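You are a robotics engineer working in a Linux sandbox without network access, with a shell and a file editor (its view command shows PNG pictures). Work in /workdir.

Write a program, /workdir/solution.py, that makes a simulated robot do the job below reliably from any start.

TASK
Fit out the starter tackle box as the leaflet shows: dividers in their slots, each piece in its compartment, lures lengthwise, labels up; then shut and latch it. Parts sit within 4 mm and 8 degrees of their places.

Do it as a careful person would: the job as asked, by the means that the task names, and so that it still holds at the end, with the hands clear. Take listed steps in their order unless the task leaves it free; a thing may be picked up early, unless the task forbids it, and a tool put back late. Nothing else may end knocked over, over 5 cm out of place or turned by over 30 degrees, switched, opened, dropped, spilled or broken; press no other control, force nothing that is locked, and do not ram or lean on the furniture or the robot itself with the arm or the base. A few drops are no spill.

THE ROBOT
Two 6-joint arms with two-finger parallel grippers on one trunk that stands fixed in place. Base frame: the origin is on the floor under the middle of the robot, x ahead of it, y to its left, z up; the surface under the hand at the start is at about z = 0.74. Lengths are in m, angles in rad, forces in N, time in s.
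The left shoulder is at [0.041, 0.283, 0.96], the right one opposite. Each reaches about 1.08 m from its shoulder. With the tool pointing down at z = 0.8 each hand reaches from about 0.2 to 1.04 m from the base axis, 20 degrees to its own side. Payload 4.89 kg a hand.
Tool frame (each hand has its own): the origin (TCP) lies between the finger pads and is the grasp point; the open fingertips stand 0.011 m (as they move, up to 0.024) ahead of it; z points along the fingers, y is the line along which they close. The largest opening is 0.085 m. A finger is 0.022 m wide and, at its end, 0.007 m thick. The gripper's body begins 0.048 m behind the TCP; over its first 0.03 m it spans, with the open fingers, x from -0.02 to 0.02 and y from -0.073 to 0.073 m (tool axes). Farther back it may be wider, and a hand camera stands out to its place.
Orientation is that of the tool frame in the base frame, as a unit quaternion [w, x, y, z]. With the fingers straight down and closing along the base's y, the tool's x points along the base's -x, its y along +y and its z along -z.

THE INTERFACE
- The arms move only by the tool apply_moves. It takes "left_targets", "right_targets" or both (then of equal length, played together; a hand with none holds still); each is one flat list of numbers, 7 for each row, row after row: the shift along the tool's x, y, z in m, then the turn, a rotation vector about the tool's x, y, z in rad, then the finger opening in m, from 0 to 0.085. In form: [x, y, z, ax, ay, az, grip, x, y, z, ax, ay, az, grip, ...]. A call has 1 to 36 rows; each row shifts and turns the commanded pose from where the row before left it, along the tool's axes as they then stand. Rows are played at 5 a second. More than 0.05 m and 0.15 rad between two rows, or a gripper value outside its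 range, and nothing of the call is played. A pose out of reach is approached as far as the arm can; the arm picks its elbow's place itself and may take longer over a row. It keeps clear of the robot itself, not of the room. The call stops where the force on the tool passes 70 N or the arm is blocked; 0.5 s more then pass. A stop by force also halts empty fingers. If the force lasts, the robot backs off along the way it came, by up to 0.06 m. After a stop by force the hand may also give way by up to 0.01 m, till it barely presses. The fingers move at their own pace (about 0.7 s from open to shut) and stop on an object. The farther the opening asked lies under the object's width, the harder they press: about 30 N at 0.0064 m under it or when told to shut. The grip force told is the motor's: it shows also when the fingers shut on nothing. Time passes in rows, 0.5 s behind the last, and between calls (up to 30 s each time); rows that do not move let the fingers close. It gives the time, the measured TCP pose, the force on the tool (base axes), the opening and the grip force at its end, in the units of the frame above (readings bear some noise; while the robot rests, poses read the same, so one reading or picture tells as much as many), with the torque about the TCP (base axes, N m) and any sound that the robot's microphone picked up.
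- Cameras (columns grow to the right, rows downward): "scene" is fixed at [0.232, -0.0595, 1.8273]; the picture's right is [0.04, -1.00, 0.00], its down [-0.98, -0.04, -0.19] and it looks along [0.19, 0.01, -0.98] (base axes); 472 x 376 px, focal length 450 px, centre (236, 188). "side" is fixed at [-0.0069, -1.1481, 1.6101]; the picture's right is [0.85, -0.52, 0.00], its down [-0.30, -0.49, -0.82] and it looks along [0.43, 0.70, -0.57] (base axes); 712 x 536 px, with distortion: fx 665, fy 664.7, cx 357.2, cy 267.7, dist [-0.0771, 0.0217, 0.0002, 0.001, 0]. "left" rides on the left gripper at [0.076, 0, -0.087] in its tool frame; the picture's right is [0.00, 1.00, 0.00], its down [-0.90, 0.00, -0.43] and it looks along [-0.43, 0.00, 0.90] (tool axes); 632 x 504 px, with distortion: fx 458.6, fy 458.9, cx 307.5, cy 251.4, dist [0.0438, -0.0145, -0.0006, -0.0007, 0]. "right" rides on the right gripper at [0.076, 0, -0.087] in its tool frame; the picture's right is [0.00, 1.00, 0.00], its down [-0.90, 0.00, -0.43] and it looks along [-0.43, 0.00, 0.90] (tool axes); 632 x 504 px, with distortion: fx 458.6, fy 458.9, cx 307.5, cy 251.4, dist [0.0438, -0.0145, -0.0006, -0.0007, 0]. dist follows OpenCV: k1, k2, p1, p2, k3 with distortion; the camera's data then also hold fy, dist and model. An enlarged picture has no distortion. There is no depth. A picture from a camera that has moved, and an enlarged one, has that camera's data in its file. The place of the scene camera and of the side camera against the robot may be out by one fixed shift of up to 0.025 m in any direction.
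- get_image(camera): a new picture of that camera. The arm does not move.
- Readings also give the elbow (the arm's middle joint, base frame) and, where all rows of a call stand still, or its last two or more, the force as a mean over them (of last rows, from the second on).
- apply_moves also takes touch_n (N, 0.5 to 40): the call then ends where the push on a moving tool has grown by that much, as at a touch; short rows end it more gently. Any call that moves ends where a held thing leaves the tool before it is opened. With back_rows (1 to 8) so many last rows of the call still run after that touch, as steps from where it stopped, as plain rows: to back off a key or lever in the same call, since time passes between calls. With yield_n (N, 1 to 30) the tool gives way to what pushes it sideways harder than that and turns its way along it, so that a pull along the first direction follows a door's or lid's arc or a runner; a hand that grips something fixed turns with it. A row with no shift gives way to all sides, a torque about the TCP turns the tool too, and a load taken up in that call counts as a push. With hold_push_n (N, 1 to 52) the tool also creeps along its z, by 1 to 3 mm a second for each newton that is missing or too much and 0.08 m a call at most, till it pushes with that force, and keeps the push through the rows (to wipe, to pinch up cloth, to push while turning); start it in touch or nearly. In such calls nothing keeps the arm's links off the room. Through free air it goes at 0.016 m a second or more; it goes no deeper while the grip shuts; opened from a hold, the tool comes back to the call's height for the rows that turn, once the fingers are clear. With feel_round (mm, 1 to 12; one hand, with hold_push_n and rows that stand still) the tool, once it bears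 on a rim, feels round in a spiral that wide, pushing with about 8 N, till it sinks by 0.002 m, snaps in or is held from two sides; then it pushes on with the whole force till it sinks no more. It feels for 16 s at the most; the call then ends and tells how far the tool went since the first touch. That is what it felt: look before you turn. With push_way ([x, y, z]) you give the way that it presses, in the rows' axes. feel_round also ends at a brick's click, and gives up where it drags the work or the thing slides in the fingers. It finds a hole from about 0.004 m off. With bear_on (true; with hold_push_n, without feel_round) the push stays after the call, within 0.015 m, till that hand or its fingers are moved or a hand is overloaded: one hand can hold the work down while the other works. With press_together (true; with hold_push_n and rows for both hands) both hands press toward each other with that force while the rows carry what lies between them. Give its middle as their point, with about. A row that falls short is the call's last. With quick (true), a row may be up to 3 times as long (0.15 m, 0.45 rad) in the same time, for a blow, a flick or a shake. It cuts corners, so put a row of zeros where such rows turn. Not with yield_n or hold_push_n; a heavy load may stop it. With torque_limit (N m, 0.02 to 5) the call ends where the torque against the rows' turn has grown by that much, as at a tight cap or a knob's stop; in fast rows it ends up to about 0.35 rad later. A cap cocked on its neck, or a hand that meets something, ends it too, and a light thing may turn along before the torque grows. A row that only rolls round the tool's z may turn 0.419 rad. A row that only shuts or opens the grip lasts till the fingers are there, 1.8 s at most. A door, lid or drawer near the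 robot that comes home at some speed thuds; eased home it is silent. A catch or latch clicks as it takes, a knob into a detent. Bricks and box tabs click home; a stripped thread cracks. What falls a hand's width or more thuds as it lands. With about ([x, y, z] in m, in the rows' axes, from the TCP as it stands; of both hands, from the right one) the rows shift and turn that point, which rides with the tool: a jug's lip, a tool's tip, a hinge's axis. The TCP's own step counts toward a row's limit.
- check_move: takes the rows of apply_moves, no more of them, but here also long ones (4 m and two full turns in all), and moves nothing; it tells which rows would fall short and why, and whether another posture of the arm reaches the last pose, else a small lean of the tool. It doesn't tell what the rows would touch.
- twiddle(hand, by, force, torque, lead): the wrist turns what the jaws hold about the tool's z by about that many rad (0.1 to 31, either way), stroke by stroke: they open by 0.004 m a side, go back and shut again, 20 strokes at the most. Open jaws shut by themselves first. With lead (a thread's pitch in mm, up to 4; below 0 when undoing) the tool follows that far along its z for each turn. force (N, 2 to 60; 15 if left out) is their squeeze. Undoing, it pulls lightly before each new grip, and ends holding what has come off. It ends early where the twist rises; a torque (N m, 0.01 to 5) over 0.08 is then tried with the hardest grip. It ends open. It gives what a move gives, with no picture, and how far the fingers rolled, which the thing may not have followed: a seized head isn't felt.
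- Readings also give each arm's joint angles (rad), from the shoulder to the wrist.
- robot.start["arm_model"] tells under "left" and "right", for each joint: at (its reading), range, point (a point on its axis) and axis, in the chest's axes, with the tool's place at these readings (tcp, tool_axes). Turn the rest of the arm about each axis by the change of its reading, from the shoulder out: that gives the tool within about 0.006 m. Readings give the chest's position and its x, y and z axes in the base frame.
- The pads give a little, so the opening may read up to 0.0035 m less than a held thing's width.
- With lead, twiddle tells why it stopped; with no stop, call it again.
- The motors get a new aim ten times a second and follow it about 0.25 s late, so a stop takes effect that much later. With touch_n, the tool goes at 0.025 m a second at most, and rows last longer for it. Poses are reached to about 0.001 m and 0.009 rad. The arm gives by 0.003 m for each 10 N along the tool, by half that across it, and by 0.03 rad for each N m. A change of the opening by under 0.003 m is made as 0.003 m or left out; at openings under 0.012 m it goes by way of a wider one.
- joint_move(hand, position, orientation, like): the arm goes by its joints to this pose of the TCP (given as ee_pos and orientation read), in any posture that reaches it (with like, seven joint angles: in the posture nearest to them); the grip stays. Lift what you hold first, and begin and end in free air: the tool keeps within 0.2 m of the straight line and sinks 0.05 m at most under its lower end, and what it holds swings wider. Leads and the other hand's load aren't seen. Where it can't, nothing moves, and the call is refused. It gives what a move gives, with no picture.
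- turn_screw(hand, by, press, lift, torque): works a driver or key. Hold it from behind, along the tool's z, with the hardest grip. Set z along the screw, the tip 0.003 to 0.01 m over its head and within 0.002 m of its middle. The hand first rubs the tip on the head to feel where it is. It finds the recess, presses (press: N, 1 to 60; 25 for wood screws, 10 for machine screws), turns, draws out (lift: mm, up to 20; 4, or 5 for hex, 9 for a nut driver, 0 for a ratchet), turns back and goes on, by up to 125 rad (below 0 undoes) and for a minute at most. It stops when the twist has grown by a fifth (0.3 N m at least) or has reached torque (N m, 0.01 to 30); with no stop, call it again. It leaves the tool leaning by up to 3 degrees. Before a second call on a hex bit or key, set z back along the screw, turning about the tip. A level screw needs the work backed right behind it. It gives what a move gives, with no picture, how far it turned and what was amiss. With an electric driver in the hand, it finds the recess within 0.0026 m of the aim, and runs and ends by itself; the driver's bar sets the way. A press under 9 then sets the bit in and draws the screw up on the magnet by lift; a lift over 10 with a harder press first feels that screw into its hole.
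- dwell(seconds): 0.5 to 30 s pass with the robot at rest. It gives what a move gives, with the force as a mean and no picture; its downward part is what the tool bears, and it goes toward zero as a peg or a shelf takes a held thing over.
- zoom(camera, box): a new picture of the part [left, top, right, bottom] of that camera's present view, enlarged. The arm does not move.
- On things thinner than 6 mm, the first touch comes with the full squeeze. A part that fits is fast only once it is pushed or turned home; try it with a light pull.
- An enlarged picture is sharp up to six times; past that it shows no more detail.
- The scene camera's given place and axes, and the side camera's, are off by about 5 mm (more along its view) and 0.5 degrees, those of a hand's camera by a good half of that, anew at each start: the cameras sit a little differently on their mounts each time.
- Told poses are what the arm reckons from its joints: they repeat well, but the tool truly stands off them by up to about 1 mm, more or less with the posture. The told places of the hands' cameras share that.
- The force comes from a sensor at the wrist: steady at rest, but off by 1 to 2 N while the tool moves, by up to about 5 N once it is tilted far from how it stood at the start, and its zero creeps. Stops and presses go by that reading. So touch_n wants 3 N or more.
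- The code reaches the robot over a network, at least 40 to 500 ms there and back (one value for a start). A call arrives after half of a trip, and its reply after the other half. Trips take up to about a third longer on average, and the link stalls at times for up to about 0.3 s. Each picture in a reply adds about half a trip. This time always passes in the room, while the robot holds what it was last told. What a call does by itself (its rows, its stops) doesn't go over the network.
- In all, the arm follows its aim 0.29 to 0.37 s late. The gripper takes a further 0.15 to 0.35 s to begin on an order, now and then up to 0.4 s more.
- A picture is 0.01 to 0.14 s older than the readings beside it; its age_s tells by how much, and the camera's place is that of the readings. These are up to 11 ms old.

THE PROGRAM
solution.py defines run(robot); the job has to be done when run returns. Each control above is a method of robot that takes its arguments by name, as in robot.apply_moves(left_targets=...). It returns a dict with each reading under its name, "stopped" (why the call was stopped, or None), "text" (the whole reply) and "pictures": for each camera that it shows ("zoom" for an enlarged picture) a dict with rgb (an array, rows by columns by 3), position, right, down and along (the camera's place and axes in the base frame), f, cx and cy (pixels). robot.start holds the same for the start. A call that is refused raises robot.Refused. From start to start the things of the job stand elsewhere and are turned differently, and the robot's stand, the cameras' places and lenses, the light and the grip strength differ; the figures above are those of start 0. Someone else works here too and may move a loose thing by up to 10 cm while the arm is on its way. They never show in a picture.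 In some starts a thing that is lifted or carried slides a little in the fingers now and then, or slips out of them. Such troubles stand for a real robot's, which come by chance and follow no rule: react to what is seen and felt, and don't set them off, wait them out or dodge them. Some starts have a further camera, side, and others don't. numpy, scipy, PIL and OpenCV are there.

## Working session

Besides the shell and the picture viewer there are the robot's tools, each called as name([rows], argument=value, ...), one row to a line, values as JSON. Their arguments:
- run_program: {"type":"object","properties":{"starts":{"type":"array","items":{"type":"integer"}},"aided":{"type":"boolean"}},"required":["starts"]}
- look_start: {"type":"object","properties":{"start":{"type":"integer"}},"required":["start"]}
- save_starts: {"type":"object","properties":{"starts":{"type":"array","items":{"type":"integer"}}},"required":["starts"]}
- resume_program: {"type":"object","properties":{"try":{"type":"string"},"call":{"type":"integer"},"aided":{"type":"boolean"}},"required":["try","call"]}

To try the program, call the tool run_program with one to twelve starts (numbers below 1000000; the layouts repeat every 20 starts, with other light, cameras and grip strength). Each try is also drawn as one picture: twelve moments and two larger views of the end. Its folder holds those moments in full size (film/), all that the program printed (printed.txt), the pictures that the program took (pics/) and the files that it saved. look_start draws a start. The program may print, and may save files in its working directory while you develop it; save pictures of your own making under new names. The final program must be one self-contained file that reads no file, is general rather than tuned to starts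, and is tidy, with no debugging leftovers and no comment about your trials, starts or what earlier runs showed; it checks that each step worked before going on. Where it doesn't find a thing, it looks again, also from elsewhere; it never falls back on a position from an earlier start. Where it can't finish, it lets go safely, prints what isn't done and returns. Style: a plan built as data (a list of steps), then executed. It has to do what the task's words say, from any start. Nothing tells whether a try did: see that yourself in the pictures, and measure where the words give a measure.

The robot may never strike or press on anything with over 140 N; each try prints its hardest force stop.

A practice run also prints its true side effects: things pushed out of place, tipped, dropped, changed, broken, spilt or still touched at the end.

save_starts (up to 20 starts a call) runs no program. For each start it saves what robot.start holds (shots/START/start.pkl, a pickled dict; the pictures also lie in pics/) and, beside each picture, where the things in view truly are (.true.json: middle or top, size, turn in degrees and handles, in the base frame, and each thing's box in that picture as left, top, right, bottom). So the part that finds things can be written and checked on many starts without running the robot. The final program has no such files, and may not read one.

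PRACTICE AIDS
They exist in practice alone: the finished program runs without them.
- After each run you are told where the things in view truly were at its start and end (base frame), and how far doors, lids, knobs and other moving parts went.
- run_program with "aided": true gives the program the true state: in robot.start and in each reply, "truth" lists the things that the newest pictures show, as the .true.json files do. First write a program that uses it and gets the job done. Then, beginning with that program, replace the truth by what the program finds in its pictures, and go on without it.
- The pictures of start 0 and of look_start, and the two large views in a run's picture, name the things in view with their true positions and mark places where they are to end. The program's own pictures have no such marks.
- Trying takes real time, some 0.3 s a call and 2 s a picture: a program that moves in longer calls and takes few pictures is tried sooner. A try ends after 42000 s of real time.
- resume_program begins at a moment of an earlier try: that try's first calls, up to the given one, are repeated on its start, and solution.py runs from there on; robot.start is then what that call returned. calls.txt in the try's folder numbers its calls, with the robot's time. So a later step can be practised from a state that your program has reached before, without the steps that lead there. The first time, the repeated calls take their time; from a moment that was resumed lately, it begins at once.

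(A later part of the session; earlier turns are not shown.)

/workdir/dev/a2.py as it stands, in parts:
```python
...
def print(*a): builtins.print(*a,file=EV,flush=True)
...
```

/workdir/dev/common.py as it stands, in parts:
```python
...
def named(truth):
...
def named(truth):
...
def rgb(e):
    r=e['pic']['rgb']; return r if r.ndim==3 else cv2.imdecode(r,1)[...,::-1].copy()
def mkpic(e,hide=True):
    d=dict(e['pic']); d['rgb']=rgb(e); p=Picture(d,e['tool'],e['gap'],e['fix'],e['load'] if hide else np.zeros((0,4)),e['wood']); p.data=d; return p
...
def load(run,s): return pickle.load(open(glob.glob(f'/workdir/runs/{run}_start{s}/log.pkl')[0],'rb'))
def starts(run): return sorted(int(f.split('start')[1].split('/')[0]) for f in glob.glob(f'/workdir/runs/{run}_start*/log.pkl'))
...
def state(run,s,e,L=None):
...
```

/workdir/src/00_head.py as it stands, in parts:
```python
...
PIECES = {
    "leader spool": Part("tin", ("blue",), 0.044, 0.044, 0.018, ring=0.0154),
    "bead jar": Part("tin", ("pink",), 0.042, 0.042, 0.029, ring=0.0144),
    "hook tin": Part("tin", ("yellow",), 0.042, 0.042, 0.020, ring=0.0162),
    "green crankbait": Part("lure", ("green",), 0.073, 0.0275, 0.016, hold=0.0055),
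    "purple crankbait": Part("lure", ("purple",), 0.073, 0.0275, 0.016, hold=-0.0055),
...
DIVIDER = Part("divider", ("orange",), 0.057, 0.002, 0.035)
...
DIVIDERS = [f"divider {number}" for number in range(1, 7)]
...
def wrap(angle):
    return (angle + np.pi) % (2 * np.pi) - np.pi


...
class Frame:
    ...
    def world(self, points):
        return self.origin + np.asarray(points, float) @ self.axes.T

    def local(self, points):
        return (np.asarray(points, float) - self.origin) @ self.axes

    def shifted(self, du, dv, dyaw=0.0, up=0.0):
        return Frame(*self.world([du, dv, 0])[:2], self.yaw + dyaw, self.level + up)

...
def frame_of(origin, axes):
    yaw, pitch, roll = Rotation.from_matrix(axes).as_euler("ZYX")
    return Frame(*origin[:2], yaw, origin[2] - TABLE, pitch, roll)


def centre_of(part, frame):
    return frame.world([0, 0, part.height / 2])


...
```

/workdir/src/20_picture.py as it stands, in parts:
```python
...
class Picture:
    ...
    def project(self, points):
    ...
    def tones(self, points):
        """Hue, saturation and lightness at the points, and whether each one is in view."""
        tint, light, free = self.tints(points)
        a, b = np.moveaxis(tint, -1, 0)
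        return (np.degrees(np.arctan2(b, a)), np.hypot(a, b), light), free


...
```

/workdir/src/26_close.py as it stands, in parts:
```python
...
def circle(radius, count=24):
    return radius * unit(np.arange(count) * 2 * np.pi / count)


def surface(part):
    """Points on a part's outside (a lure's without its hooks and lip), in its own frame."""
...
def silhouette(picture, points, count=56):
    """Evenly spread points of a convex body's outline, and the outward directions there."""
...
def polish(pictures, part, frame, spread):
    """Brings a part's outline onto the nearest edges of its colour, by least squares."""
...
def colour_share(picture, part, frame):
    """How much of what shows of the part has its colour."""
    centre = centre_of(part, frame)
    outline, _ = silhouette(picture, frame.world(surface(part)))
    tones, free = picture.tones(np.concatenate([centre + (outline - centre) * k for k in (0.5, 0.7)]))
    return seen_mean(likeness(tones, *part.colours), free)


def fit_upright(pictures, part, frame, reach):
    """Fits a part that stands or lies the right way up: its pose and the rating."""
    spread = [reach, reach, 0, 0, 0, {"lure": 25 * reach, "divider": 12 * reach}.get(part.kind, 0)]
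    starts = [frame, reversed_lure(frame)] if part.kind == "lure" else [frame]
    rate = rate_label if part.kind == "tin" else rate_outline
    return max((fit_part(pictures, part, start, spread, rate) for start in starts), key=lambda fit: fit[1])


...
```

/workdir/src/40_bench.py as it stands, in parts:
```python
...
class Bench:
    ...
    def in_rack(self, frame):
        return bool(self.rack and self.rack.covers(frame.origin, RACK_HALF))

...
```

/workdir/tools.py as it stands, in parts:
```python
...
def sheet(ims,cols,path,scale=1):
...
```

```bash
cd /workdir; cat tools.py | head -60; cat > v/a.py <<'E'
exec(open('dev/common.py').read())
L=load('029',215)
for e in L:
    if 55<e['time']<130: print(round(e['time']),e['name'],e['by'],e['hand'],e['tool'],e['rack'],[t['centre'] for t in e['truth'] if t['name']=='divider'][:2])
E
python v/a.py
```

```text
import pickle, json, numpy as np, cv2
from PIL import Image
def start(i): return pickle.load(open(f'/workdir/shots/{i}/start.pkl','rb'))
def truth(i,c='scene'): return json.load(open(f'/workdir/shots/{i}/pics/000_{c}.true.json'))['things']
def sheet(ims,cols,path,scale=1):
    h=max(i.shape[0] for i in ims); w=max(i.shape[1] for i in ims)
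    rows=(len(ims)+cols-1)//cols
    S=np.zeros((rows*h,cols*w,3),np.uint8)
    for k,i in enumerate(ims):
        if i.ndim==2: i=np.dstack([i]*3)
        S[k//cols*h:k//cols*h+i.shape[0],k%cols*w:k%cols*w+i.shape[1]]=i
    if scale!=1: S=cv2.resize(S,None,fx=scale,fy=scale,interpolation=cv2.INTER_CUBIC if scale>1 else cv2.INTER_AREA)
    Image.fromarray(S).save(path)
def loadlog(run):
    import glob
    return pickle.load(open(glob.glob(f'/workdir/runs/{run}*/log.pkl')[0],'rb'))
def pics(run): return [(n,list(r['pictures'].values())[0],r) for n,r in loadlog(run) if r['pictures']]
def Rz(a): return np.array([[np.cos(a),-np.sin(a),0],[np.sin(a),np.cos(a),0],[0,0,1]])
def ray(p,uv):
    if 'dist' in p and p['dist'] is not None:
        K=np.array([[p['f'],0,p['cx']],[0,p.get('fy',p['f']),p['cy']],[0,0,1]])
        x,y=cv2.undistortPoints(np.array([[uv]],float),K,np.array(p['dist']))[0,0]
    else: x,y=(uv[0]-p['cx'])/p['f'],(uv[1]-p['cy'])/p['f']
    d=p['along']+x*p['right']+y*p['down']; return d/np.linalg.norm(d)
def onz(p,uv,z):
    d=ray(p,uv); return p['position']+d*(z-p['position'][2])/d[2]
def tri(*obs):
    A=np.zeros((3,3));b=np.zeros(3)
    for p,uv in obs:
        d=ray(p,uv); M=np.eye(3)-np.outer(d,d); A+=M; b+=M@p['position']
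    return np.linalg.solve(A,b)
def proj(p,P):
    d=np.asarray(P,float)-p['position']; z=d@p['along']; x=d@p['right']/z; y=d@p['down']/z
    if p.get('dist') is not None:
        k1,k2,p1,p2,k3=p['dist']; r=np.minimum(x*x+y*y,1.5); g=1+k1*r+k2*r*r
        x,y=x*g+2*p1*x*y+p2*(r+2*x*x),y*g+p1*(r+2*y*y)+2*p2*x*y
    return np.stack([p['cx']+p['f']*x,p['cy']+p.get('fy',p['f'])*y],-1)
def ortho(p,z,x0=1.3,x1=.1,y0=.8,y1=-.9,res=.004):
    X,Y=np.meshgrid(np.arange(x0,x1,-res),np.arange(y0,y1,-res),indexing='ij')
    uv=proj(p,np.dstack([X,Y,X*0+z])).astype(np.float32)
    return cv2.remap(p['rgb'],uv[...,0],uv[...,1],cv2.INTER_LINEAR)
import glob
def logs(pat):
    return {int(f.split('start')[1].split('/')[0]):pickle.load(open(f,'rb')) for f in sorted(glob.glob(f'/workdir/runs/{pat}_start*/log.pkl'))}
def src(*names):
    fs=sorted(glob.glob('/workdir/src/*.py'))
    return ''.join(open(f).read() for f in fs if not names or any(f.split('/')[-1].startswith(n) for n in names))
56 calibrate carry_out right [ 0.74 -0.07  0.89 -0.    0.    1.59] None [[0.65, 0.272, 0.762], [0.652, 0.238, 0.762]]
59 calibrate carry_out right [ 0.76 -0.05  0.89  0.    0.    3.16] None [[0.65, 0.272, 0.762], [0.652, 0.238, 0.762]]
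75 aim_at close_in left [ 0.68  0.3   0.86  0.   -0.    0.03] (np.float64(0.653), np.float64(0.187), -1.5415926535897917) [[0.65, 0.272, 0.762], [0.652, 0.238, 0.762]]
82 seek_rack aim_at left [ 0.65  0.19  1.09  0.34  0.   -1.57] (np.float64(0.653), np.float64(0.187), -1.5415926535897917) [[0.65, 0.272, 0.762], [0.652, 0.238, 0.762]]
87 examine_divider examine_divider left [ 0.6   0.27  0.87  0.01 -0.16  0.05] (np.float64(0.653), np.float64(0.187), -1.5415926535897917) [[0.65, 0.272, 0.762], [0.652, 0.238, 0.762]]
92 examine_divider examine_divider left [ 0.69  0.3   0.87 -0.08  0.13 -2.56] (np.float64(0.653), np.float64(0.187), -1.5415926535897917) [[0.65, 0.272, 0.762], [0.652, 0.238, 0.762]]
94 examine_divider examine_divider left [ 0.69  0.3   0.87 -0.08  0.13 -2.59] (np.float64(0.653), np.float64(0.187), -1.5415926535897917) [[0.65, 0.272, 0.762], [0.652, 0.238, 0.762]]
98 examine_divider examine_divider left [ 0.63  0.31  0.87 -0.13 -0.08 -1.02] (np.float64(0.653), np.float64(0.187), -1.5415926535897917) [[0.65, 0.272, 0.762], [0.652, 0.238, 0.762]]
106 search stow left [0.64 0.27 1.02 0.01 0.3  0.  ] (np.float64(0.653), np.float64(0.187), -1.5415926535897917) [[0.65, 0.272, 0.762], [0.652, 0.238, 0.762]]
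110 search stow left [ 0.65  0.26  1.02 -0.3   0.    1.57] (np.float64(0.653), np.float64(0.187), -1.5415926535897917) [[0.65, 0.272, 0.762], [0.652, 0.238, 0.762]]
114 examine_divider examine_divider left [ 0.6   0.27  0.88  0.   -0.16  0.02] (np.float64(0.653), np.float64(0.187), -1.5415926535897917) [[0.65, 0.272, 0.762], [0.652, 0.238, 0.762]]
119 examine_divider examine_divider left [ 0.68  0.3   0.88 -0.08  0.13 -2.59] (np.float64(0.653), np.float64(0.187), -1.5415926535897917) [[0.65, 0.272, 0.762], [0.652, 0.238, 0.762]]
121 examine_divider examine_divider left [ 0.68  0.29  0.88 -0.08  0.13 -2.62] (np.float64(0.653), np.float64(0.187), -1.5415926535897917) [[0.65, 0.272, 0.762], [0.652, 0.238, 0.762]]
124 examine_divider examine_divider left [ 0.62  0.31  0.88 -0.13 -0.08 -1.05] (np.float64(0.653), np.float64(0.187), -1.5415926535897917) [[0.65, 0.272, 0.762], [0.652, 0.238, 0.762]]
```

```bash
cd /workdir; for s in 211 212 213 214; do echo == $s; grep -E "DROP|RESULT|^stow|hand over" runs/029_start$s/events.txt | cut -c1-130 | uniq -c | sed 's/^ *//' ; done
```

```text
== 211
1   318 DROP leader spool mode 0 box [-163.1   93.8    9. ] place [-82.6  61. ] tilt 0 yaw -134 moved 42
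1 stow leader spool: dropped leader spool
1   RESULT leader spool [ 1.7 -1.1] yaw 175 tilt 0 boxerr [ 0.1 -0.8]
1   418 DROP split shot tin mode 0 box [-152.2  -82.2   10. ] place [82.6 61. ] tilt 0 yaw 91 moved 41
1 stow split shot tin: dropped split shot tin
1   RESULT split shot tin [0.6 1.5] yaw 15 tilt 0 boxerr [-0.8  0. ]
1   506 DROP bead jar mode 0 box [ -51.5 -116.9   14. ] place [-82.6   0. ] tilt 180 yaw -51 moved 44
1 stow bead jar: dropped bead jar
3 stow bead jar: the bead jar is nowhere to be seen
1   RESULT bead jar [  29.7 -116.6] yaw -51 tilt 180 boxerr [-0.8  0. ]
1   802 DROP hook tin mode 0 box [ 31.5 -60.3  14. ] place [ 82.6 -61. ] tilt 180 yaw -40 moved 47
1 stow hook tin: dropped hook tin
3 stow hook tin: the hook tin is nowhere to be seen
1   RESULT hook tin [-52.3   0.6] yaw -40 tilt 180 boxerr [-0.9 -0.3]
1   986 DROP popper mode 1 box [ 2.7 52.8 13. ] place [ 0. 61.] tilt 0 yaw -10 moved 10
1 stow popper: dropped popper
3 stow popper: no hand can take the popper
1   RESULT popper [ 2.  -8.5] yaw -10 tilt 0 boxerr [-1.3  0. ]
1   1052 DROP green crankbait mode 0 box [236.4  57.7   8. ] place [64.4  0. ] tilt 29 yaw 73 moved 63
1 stow green crankbait: dropped green crankbait
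3 stow green crankbait: no hand can take the green crankbait
1   RESULT green crankbait [171.   56.7] yaw 73 tilt 29 boxerr [-1.3  0. ]
1   1136 DROP purple crankbait mode 0 box [282.  142.4  10. ] place [-64.4 -61. ] tilt 133 yaw 171 moved 96
1 stow purple crankbait: dropped purple crankbait
3 stow purple crankbait: the fingers missed the purple crankbait
1   RESULT purple crankbait [345.7 202.3] yaw 171 tilt 133 boxerr [-1.3  0. ]
1   1253 DROP bobber mode 0 box [231.1  79.1  15. ] place [-18.3   0. ] tilt 59 yaw 77 moved 81
1 stow bobber: dropped bobber
1 stow bobber: the bobber is nowhere to be seen
2 stow bobber: there is no place to look from
1   RESULT bobber [248.3  78.2] yaw 77 tilt 59 boxerr [ 0.2 -0.7]
1   1492 DROP sinker mode 0 box [ 33.  -70.3  36. ] place [ 18.3 -61. ] tilt 121 yaw 158 moved 24
1 stow sinker: dropped sinker
2 stow sinker: the fingers missed the sinker
1 stow sinker: the sinker does not sit in its place
1   RESULT sinker [-21.8   3.7] yaw 41 tilt 28 boxerr [ 0.7 -0.2]
== 212
1   302 DROP leader spool mode 1 box [-83.4  63.4  26. ] place [-82.6  61. ] tilt 90 yaw 23 moved 5
1 stow leader spool: dropped leader spool
3 stow leader spool: the leader spool is nowhere to be seen
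1   RESULT leader spool [-1.   2.2] yaw 23 tilt 90 boxerr [ 1.  -0.1]
1   619 DROP split shot tin mode 1 box [82.3 58.9 14. ] place [82.6 61. ] tilt 180 yaw 39 moved 8
1 stow split shot tin: dropped split shot tin
3 stow split shot tin: the split shot tin is nowhere to be seen
1   RESULT split shot tin [ 0.7 -2. ] yaw 39 tilt 180 boxerr [0.3 0.1]
1   958 DROP bead jar mode 1 box [-40.9 -60.5  25. ] place [-82.6   0. ] tilt 90 yaw -0 moved 69
1 stow bead jar: dropped bead jar
3 stow bead jar: the bead jar is nowhere to be seen
1   RESULT bead jar [ 42.5 -60.8] yaw 0 tilt 90 boxerr [0.6 0.4]
1   1243 DROP hook tin mode 0 box [147.  -68.7  10. ] place [ 82.6 -61. ] tilt 0 yaw -122 moved 65
1 stow hook tin: dropped hook tin
1   RESULT hook tin [0.4 0.7] yaw -127 tilt 0 boxerr [ 0.4 -0.2]
1 stow popper: max() iterable argument is empty
1 stow popper: the right hand cannot take the popper to its place
1   RESULT popper [-1.6 -0.2] yaw -1 tilt 0 boxerr [-0.3 -0.2]
1   1439 DROP green crankbait mode 0 box [-238.4  257.5    8. ] place [64.4  0. ] tilt 151 yaw -16 moved 184
1 stow green crankbait: dropped green crankbait
3 stow green crankbait: the left hand did not get there: None
1   RESULT green crankbait [-304.6  255.9] yaw -16 tilt 151 boxerr [-0.3 -0.2]
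1   1518 DROP purple crankbait mode 1 box [-82.5 -52.   45. ] place [-64.4 -61. ] tilt 43 yaw 6 moved 17
1 stow purple crankbait: dropped purple crankbait
3 stow purple crankbait: no hand can take the purple crankbait
1   RESULT purple crankbait [-18.1   8.3] yaw 6 tilt 43 boxerr [ 1.  -0.6]
1   1588 DROP bobber mode 1 box [-26.9  -7.5  19. ] place [-18.3   0. ] tilt 121 yaw -129 moved 11
1 stow bobber: dropped bobber
3 stow bobber: the fingers missed the bobber
1   RESULT bobber [-7.7 -8.1] yaw -129 tilt 121 boxerr [-0.3 -0.8]
1   1722 DROP sinker mode 0 box [-205.6  -15.2   13. ] place [ 18.3 -61. ] tilt 71 yaw 56 moved 110
1 stow sinker: dropped sinker
1   RESULT sinker [ 1.  -1.5] yaw 91 tilt 90 boxerr [ 0.7 -0.1]
== 213
1   302 DROP leader spool mode 0 box [-148.8  -23.5    9. ] place [-82.6  61. ] tilt 0 yaw 102 moved 23
1 stow leader spool: dropped leader spool
1   RESULT leader spool [ 1.2 -2.2] yaw 54 tilt 0 boxerr [ 0.3 -1.5]
1   385 DROP split shot tin mode 1 box [20.8 59.8 25. ] place [82.6 61. ] tilt 90 yaw -75 moved 62
1 stow split shot tin: dropped split shot tin
3 stow split shot tin: the split shot tin is nowhere to be seen
1   RESULT split shot tin [-61.2  -2.8] yaw -75 tilt 90 boxerr [ 0.2 -1.9]
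1   766 DROP bead jar mode 1 box [-80.3   2.3  18. ] place [-82.6   0. ] tilt 0 yaw -8 moved 8
1 stow bead jar: dropped bead jar
1   RESULT bead jar [2.5 0.8] yaw -8 tilt 0 boxerr [ 0.8 -1.7]
1   804 DROP hook tin mode 0 box [-88.9  -5.7  43. ] place [ 82.6 -61. ] tilt 180 yaw 120 moved 42
1 stow hook tin: dropped hook tin
3 stow hook tin: the hook tin is nowhere to be seen
1   RESULT hook tin [-170.7   54.1] yaw 120 tilt 180 boxerr [-0.6 -1.3]
1   1152 DROP popper mode 0 box [ 89.7 -65.3  29. ] place [ 0. 61.] tilt 33 yaw 127 moved 75
1 stow popper: dropped popper
1 stow popper: the fingers missed the popper
1 stow popper: the popper lies the other way round
1 stow popper: no hand can take the popper
1   RESULT popper [  88.3 -127.1] yaw 127 tilt 33 boxerr [-1.3 -0.4]
1   1337 DROP green crankbait mode 1 box [ 235.3 -175.4    8. ] place [64.4  0. ] tilt 151 yaw 168 moved 85
1 stow green crankbait: dropped green crankbait
1 stow green crankbait: the right hand did not get there: stopped in row 8 (right hand): the held thing left the tool; the commanded
1 stow green crankbait: the green crankbait has slipped out
1   RESULT green crankbait [-0.5 -1.2] yaw 0 tilt 180 boxerr [-1.3 -1.3]
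1   1480 DROP purple crankbait mode 1 box [-61.8 -56.6  12. ] place [-64.4 -61. ] tilt 180 yaw -5 moved 13
1 stow purple crankbait: dropped purple crankbait
1   RESULT purple crankbait [0.2 5.5] yaw -5 tilt 180 boxerr [-0.9 -0.9]
1   1552 DROP bobber mode 1 box [-37.7   5.1  19. ] place [-18.3   0. ] tilt 90 yaw -171 moved 19
1 stow bobber: dropped bobber
3 stow bobber: the fingers missed the bobber
1   RESULT bobber [15.3  1.2] yaw -171 tilt 90 boxerr [-0.1 -1.8]
1   1698 DROP sinker mode 1 box [ 39.1 -71.   16. ] place [ 18.3 -61. ] tilt 90 yaw 179 moved 25
1 stow sinker: dropped sinker
3 stow sinker: the fingers missed the sinker
1   RESULT sinker [-10.9   6.9] yaw 175 tilt 90 boxerr [-0.5 -1.4]
== 214
1   433 DROP leader spool mode 1 box [-87.  71.  26.] place [-82.6  61. ] tilt 90 yaw -9 moved 3
1 stow leader spool: dropped leader spool
3 stow leader spool: the leader spool is nowhere to be seen
1   RESULT leader spool [-3.9  9.5] yaw -9 tilt 90 boxerr [-0.5 -1.3]
1   717 DROP split shot tin mode 0 box [77.6 61.7 25. ] place [82.6 61. ] tilt 90 yaw -177 moved 6
1 stow split shot tin: dropped split shot tin
3 stow split shot tin: the split shot tin is nowhere to be seen
1   RESULT split shot tin [-5.5 -0.6] yaw -177 tilt 90 boxerr [ 0.5 -0.8]
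1   1109 DROP bead jar mode 1 box [-83.7  -2.4  25. ] place [-82.6   0. ] tilt 90 yaw -37 moved 9
1 stow bead jar: dropped bead jar
3 stow bead jar: the bead jar is nowhere to be seen
1   RESULT bead jar [ 0.5 -3.1] yaw -37 tilt 90 boxerr [ 0.4 -1. ]
1   1468 DROP hook tin mode 0 box [-56.6 211.9  10. ] place [ 82.6 -61. ] tilt 180 yaw -9 moved 34
1 stow hook tin: dropped hook tin
3 stow hook tin: the hook tin is nowhere to be seen
1   RESULT hook tin [-138.7  271.9] yaw -9 tilt 180 boxerr [ 1.1 -0.3]
1 stow popper: the popper is no longer where it was
1   1733 DROP popper mode 0 box [ 15.3 -62.6  24. ] place [ 0. 61.] tilt 26 yaw 30 moved 19
1 stow popper: dropped popper
2 stow popper: the fingers missed the popper
1   RESULT popper [  16.4 -124. ] yaw 30 tilt 26 boxerr [-0.3 -0.6]
1   1805 DROP green crankbait mode 0 box [130.4 -89.9   8. ] place [64.4  0. ] tilt 180 yaw -119 moved 20
1 stow green crankbait: dropped green crankbait
3 stow green crankbait: no hand can take the green crankbait
1   RESULT green crankbait [ 65.4 -91. ] yaw -119 tilt 180 boxerr [-0.3 -0.6]
1   1899 DROP purple crankbait mode 1 box [-67.9 -53.1  12. ] place [-64.4 -61. ] tilt 180 yaw -7 moved 4
1 stow purple crankbait: dropped purple crankbait
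3 stow purple crankbait: the fingers missed the purple crankbait
1   RESULT purple crankbait [-4.   7.6] yaw -7 tilt 180 boxerr [-0.2 -1.2]
1   2004 DROP bobber mode 1 box [-17.4  -2.6  19. ] place [-18.3   0. ] tilt 90 yaw -171 moved 2
1 stow bobber: dropped bobber
1   RESULT bobber [ 0.6 -3.7] yaw -171 tilt 90 boxerr [-0.7 -1. ]
1   2042 DROP sinker mode 0 box [  4.7 -45.2  17. ] place [ 18.3 -61. ] tilt 121 yaw -46 moved 29
1 stow sinker: dropped sinker
3 stow sinker: the fingers missed the sinker
1   RESULT sinker [-11.4  10.4] yaw -46 tilt 121 boxerr [-5.7 13.3]
```

```bash
cd /workdir; cat > v/a.py <<'E'
exec(open('dev/common.py').read())
L=load('029',215)
E=[e for e in L if round(e['time']) in (75,82,87,92)]
tools.sheet([rgb(e) for e in E],2,'v/a.png',0.8)
e=E[0]; p=mkpic(e); f=frame_of(*e['seen']['divider 1'])
g,r=fit_upright([p],DIVIDER,f,.014); print(g.origin,g.yaw,r,colour_share(p,DIVIDER,g))
c=centre_of(DIVIDER,g); o,_=silhouette(p,g.world(surface(DIVIDER))); t,fr=p.tones(c+(o-c)*.5); print([np.percentile(x,[10,50,90]) for x in t],fr.mean(),p.table,e['wood'])
E
python v/a.py; grep -h -E "not come along|slipped out" runs/02[2-9]*/events.txt | sed 's/.*: the //; s/[0-9]//' | sort | uniq -c; ls runs | grep -c "^02[2-9]"
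```

```text
[0.65 0.27 0.74] -0.002853251393711512 0.48642605644668857 0.6153233391898019
[array([48.71, 50.79, 54.24]), array([0.65, 0.96, 1.09]), array([-1.22, -0.99, -0.88])] 1.0 [5.47 5.15 4.67] [5.3  5.02 4.57]
      5 divider  has not come along
      4 divider  has slipped out
      2 green crankbait has slipped out
      1 hook tin has slipped out
      1 popper has slipped out
      1 purple crankbait has not come along
      1 sinker has not come along
32
```

View /workdir/v/a.png

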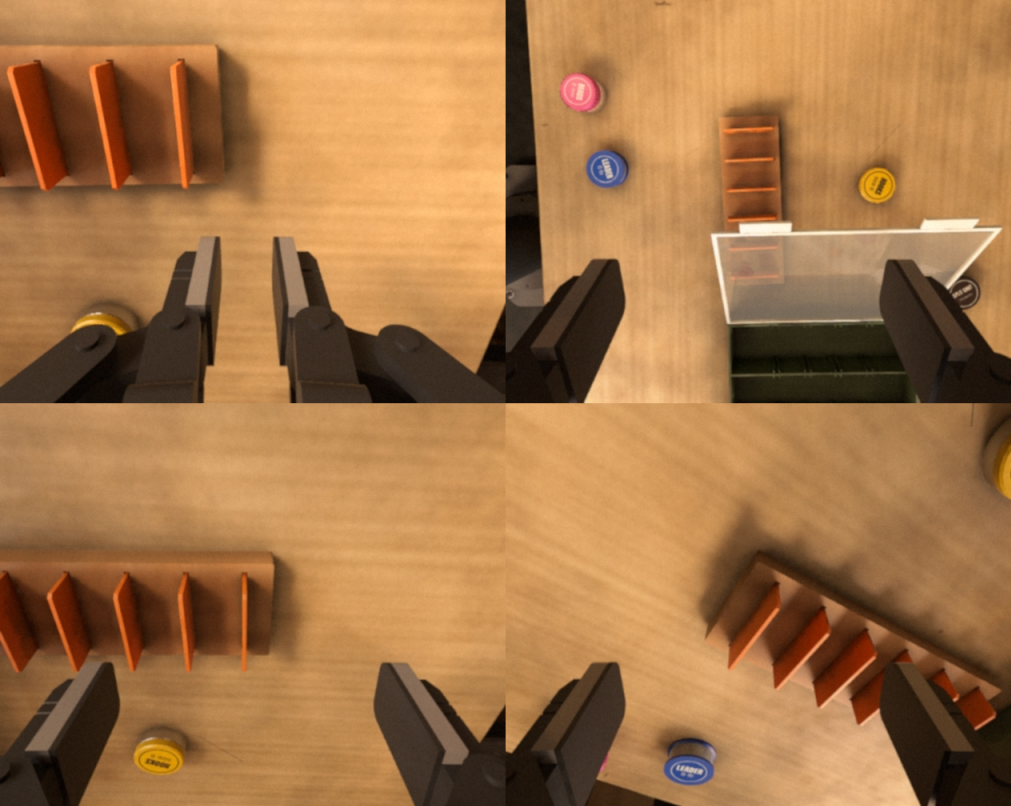

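```bash
cd /workdir; cat > v/a.py <<'E'
exec(open('dev/common.py').read())
R=[]
for run in ('024','029'):
  for s in starts(run):
    L=load(run,s)
    for e in L:
        if e['name']=='aim_at' and e['part'] in DIVIDERS:
            f=frame_of(*e['seen'][e['part']])
            if not f.upright: continue
            job=state(run,s,e,L)
            if not job.in_rack(f): continue
            p=mkpic(e); row=[s,int(e['time'])]
            for h in (None,job.hidden):
                p.hides=h
                g,r=fit_upright([p],DIVIDER,f,.014); t=min([t for t in e['truth'] if t['name']=='divider'],key=lambda t:np.linalg.norm(t['centre'][:2]-g.xy))
                row+=[r,colour_share(p,DIVIDER,g),*(g.local(t['centre'])[:2]*1e3)]
            R.append(row)
R=np.array(R); print(len(R)); print(np.percentile(R[:,2:],[0,5,25,50,75,95,100],axis=0)); print(R[np.argsort(R[:,3])[:8]])
E
python v/a.py
```

```text
99
[[ 0.49  0.62 -2.3  -2.2   0.74  0.92 -1.32 -2.4 ]
 [ 0.64  0.96 -1.47 -1.25  0.81  0.98 -0.91 -1.85]
 [ 0.72  0.99 -0.61 -0.08  0.87  0.98 -0.07 -0.55]
 [ 0.77  1.   -0.03  0.43  0.9   0.98  0.54 -0.1 ]
 [ 0.82  1.    0.58  0.77  0.93  1.    1.19  0.36]
 [ 0.89  1.    1.26  1.36  0.95  1.    1.99  1.26]
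 [ 0.93  1.    1.9   1.81  0.95  1.    2.88  2.  ]]
[[215.    75.     0.49   0.62   1.39  -0.09   0.81   0.93   2.12  -0.63]
 [200.   254.     0.61   0.72   1.55  -2.2    0.95   0.98   1.85  -2.4 ]
 [202.   287.     0.72   0.9    0.66   0.52   0.93   0.98   0.54   0.01]
 [201.    86.     0.7    0.91  -0.44   0.64   0.88   0.98   0.55   0.87]
 [205.    75.     0.69   0.96  -2.15   0.98   0.81   1.     0.69  -1.55]
 [212.   181.     0.69   0.96  -0.62   1.21   0.81   1.    -0.24   0.15]
 [204.   345.     0.63   0.96   0.34  -0.55   0.81   0.92   1.61  -2.34]
 [205.   186.     0.69   0.97  -0.97   1.01   0.9    1.    -0.9    1.27]]
```

```bash
cd /workdir; cat > v/a.py <<'E'
exec(open('dev/common.py').read())
R=[]
for run in ('024','029'):
  for s in starts(run):
    L=load(run,s)
    for e in L:
        if e['name']=='aim_at' and e['part'] in DIVIDERS:
            f=frame_of(*e['seen'][e['part']])
            if not f.upright: continue
            job=state(run,s,e,L)
            if not job.in_rack(f): continue
            p=mkpic(e); row=[s,int(e['time'])]
            for h,pol in ((None,0),(job.hidden,0),(job.hidden,1)):
                p.hides=h
                g,r=fit_upright([p],DIVIDER,f,.014); t=min([t for t in e['truth'] if t['name']=='divider'],key=lambda t:np.linalg.norm(t['centre'][:2]-g.xy))
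                if pol: g=polish([p],DIVIDER,g,[.003,.003,0,0,0,.05])
                sg=np.sign(g.local(p.position)[:2])
                row+=[*(g.local(t['centre'])[:2]*1e3*sg),np.degrees(wrap(2*(g.yaw-np.radians(t['yaw']+90)))/2)]
            R.append(row)
R=np.array(R); print(len(R)); print(np.percentile(R[:,2:],[0,5,25,50,75,95,100],axis=0)); print(R[:,2:].std(0))
E
python v/a.py
```

```text
99
[[-1.9  -2.2  -3.32 -2.88 -2.4  -3.11 -4.2  -2.76 -4.25]
 [-1.26 -1.25 -1.85 -1.99 -1.85 -2.27 -2.08 -1.97 -2.53]
 [-0.65 -0.07 -0.6  -1.19 -0.56 -0.99 -1.4  -1.16 -1.48]
 [ 0.03  0.44 -0.15 -0.6  -0.1  -0.53 -0.69 -0.28 -0.88]
 [ 0.55  0.77  0.25 -0.07  0.36 -0.03  0.02  0.13 -0.32]
 [ 1.47  1.36  0.91  0.65  1.08  0.77  0.9   0.78  0.32]
 [ 2.3   1.81  1.77  1.32  2.    1.04  1.58  1.14  1.26]]
[0.85 0.76 0.84 0.8  0.85 0.84 0.98 0.88 0.93]
```

```bash
cd /workdir; cat > v/a.py <<'E'
exec(open('dev/common.py').read())
R=[]
for run in ('024','029'):
  for s in starts(run):
    L=load(run,s)
    for e in L:
        if e['name']=='aim_at' and e['part'] in DIVIDERS[1:]:
            f=frame_of(*e['seen'][e['part']])
            job=state(run,s,e,L)
            if not f.upright or not job.in_rack(f): continue
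            p=mkpic(e); row=[s,int(e['time'])]
            for side in (1,-1):
                f2=f.shifted(0,side*.034)
                if min(np.linalg.norm(t['centre'][:2]-f2.xy) for t in e['truth'] if t['name']=='divider')<.025: continue
                for h in (None,job.hidden):
                    p.hides=h
                    g,r=fit_upright([p],DIVIDER,f2,.014)
                    row+=[r,colour_share(p,DIVIDER,g)]
                R.append(row); break
R=np.array(R); print(len(R)); print(np.percentile(R[:,2:],[0,5,25,50,75,95,100],axis=0)); print(R[np.argsort(-R[:,3])[:6]]); print(R[np.argsort(-R[:,5])[:6]])
E
python v/a.py
```

```text
81
[[0.05 0.   0.   0.  ]
 [0.1  0.   0.02 0.  ]
 [0.15 0.   0.07 0.  ]
 [0.18 0.   0.21 0.  ]
 [0.21 0.01 0.28 0.01]
 [0.28 0.1  0.38 0.13]
 [0.38 0.26 0.44 0.27]]
[[206.   108.     0.38   0.26   0.44   0.27]
 [211.   128.     0.24   0.17   0.31   0.02]
 [201.   295.     0.3    0.13   0.3    0.24]
 [211.   164.     0.28   0.13   0.29   0.12]
 [206.   145.     0.26   0.1    0.34   0.03]
 [205.   239.     0.15   0.1    0.25   0.09]]
[[206.   108.     0.38   0.26   0.44   0.27]
 [201.   295.     0.3    0.13   0.3    0.24]
 [212.   147.     0.19   0.02   0.38   0.18]
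 [201.   217.     0.1    0.     0.24   0.13]
 [201.   383.     0.27   0.09   0.44   0.13]
 [211.   164.     0.28   0.13   0.29   0.12]]
```

```bash
cd /workdir; cat > dev/drops.py <<'E'
exec(open('/workdir/dev/common.py').read())
def drops(runs=('029',),names=None):
    for run in runs:
        for s in starts(run):
            L=load(run,s); D=[e for e in L if e['name']=='_dataset']
            for k in range(0,len(D),4):
                E=D[k:k+4]; n=E[0]['part']
                if len(E)==4 and all(e['part']==n for e in E) and (names is None or n in names):
                    T=[named(e['truth']) for e in E]; t=next((x[n] for x in T[::-1] if n in x),None)
                    if n.endswith('crankbait'):
                        c=E[0]['pic']['position']+E[0]['pic']['along']*.24
                        C=[x for e in E[::-1] for x in e['truth'] if x['name']=='crankbait']; t=min(C,key=lambda x:np.linalg.norm(np.cross(x['centre']-E[0]['pic']['position'],E[0]['pic']['along'])))
                    if t: yield run,s,n,E,t,L
def crop(e,c,r=60,z=2,draw=None):
    p=mkpic(e); im=rgb(e); u,v=p.project(np.array(c)); M=np.array([[z,0,z*(r-u)],[0,z,z*(r-v)]],float)
    out=cv2.warpAffine(im,M,(int(2*r*z),int(2*r*z)),flags=cv2.INTER_CUBIC)
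    if draw is not None:
        for q in p.project(draw(p)): cv2.circle(out,tuple(int(round(x)) for x in M@[*q,1]),1,(0,255,0),-1)
    return out
E
cat > v/a.py <<'E'
exec(open('dev/drops.py').read())
ims=[]
for run,s,n,E,t,L in drops(names=[n for n in PIECES if PIECES[n].kind=='tin']):
    if t['tilt']>20: print(s,n,t['tilt'],t['yaw'],t['foot_top_z']); ims+=[crop(e,t['centre'],70,1.25) for e in E]
tools.sheet(ims,8,'v/a.png')
E
python v/a.py
```

```text
211 bead jar 180 -160.0 [0.74, 0.769]
211 hook tin 180 -149.0 [0.744, 0.764]
212 leader spool 90 102.0 [0.735, 0.796]
212 split shot tin 180 118.0 [0.744, 0.764]
212 bead jar 90 79.0 [0.735, 0.795]
213 split shot tin 90 -124.0 [0.74, 0.789]
213 hook tin 180 71.0 [0.773, 0.793]
214 leader spool 90 -21.0 [0.735, 0.797]
214 split shot tin 90 171.0 [0.737, 0.794]
214 bead jar 90 -49.0 [0.741, 0.79]
214 hook tin 180 -21.0 [0.74, 0.76]
```

View /workdir/v/a.png

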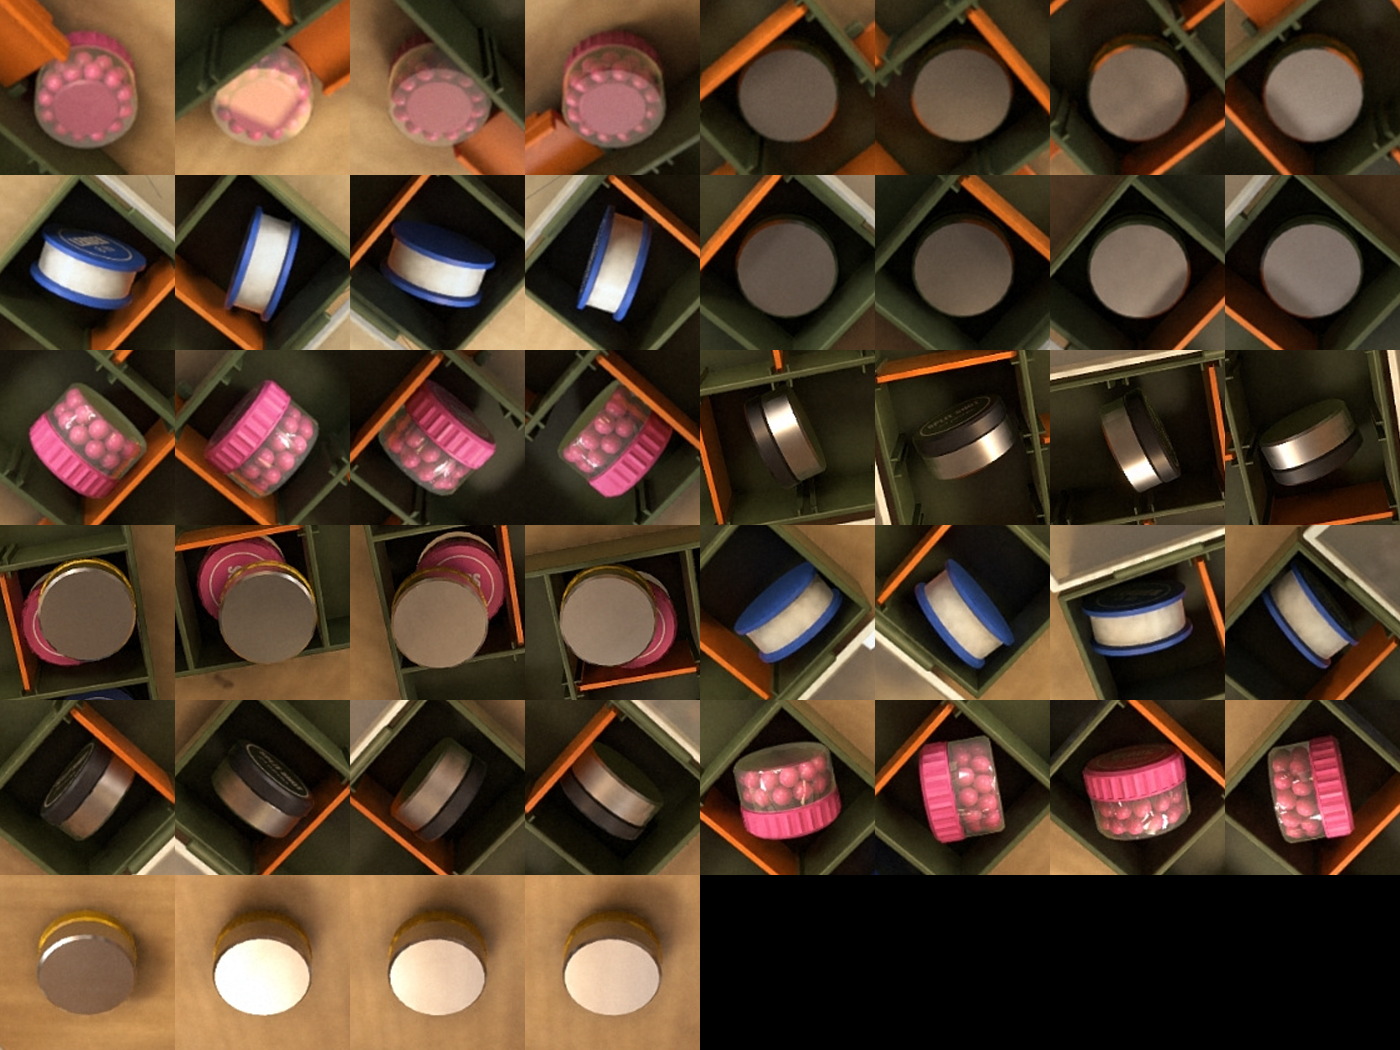

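```bash
cd /workdir; cat > v/a.py <<'E'
exec(open('dev/drops.py').read())
ims=[]
for run,s,n,E,t,L in drops(names=[n for n in PIECES if PIECES[n].kind=='lure']):
    print(s,n,t['tilt'],t['yaw'],t['foot_top_z']); ims+=[crop(e,t['centre'],100,1.15) for e in E[:3]]
tools.sheet(ims,6,'v/a.png')
E
python v/a.py
```

```text
211 popper 0 -119.0 [0.744, 0.763]
211 green crankbait 29 -36.0 [0.733, 0.763]
211 purple crankbait 133 62.0 [0.731, 0.769]
212 green crankbait 151 63.0 [0.733, 0.763]
212 purple crankbait 43 85.0 [0.769, 0.801]
213 popper 33 78.0 [0.736, 0.802]
213 green crankbait 151 119.0 [0.733, 0.763]
213 purple crankbait 180 -54.0 [0.744, 0.76]
214 popper 26 18.0 [0.735, 0.793]
214 green crankbait 180 -131.0 [0.74, 0.756]
214 purple crankbait 180 -19.0 [0.744, 0.76]
```

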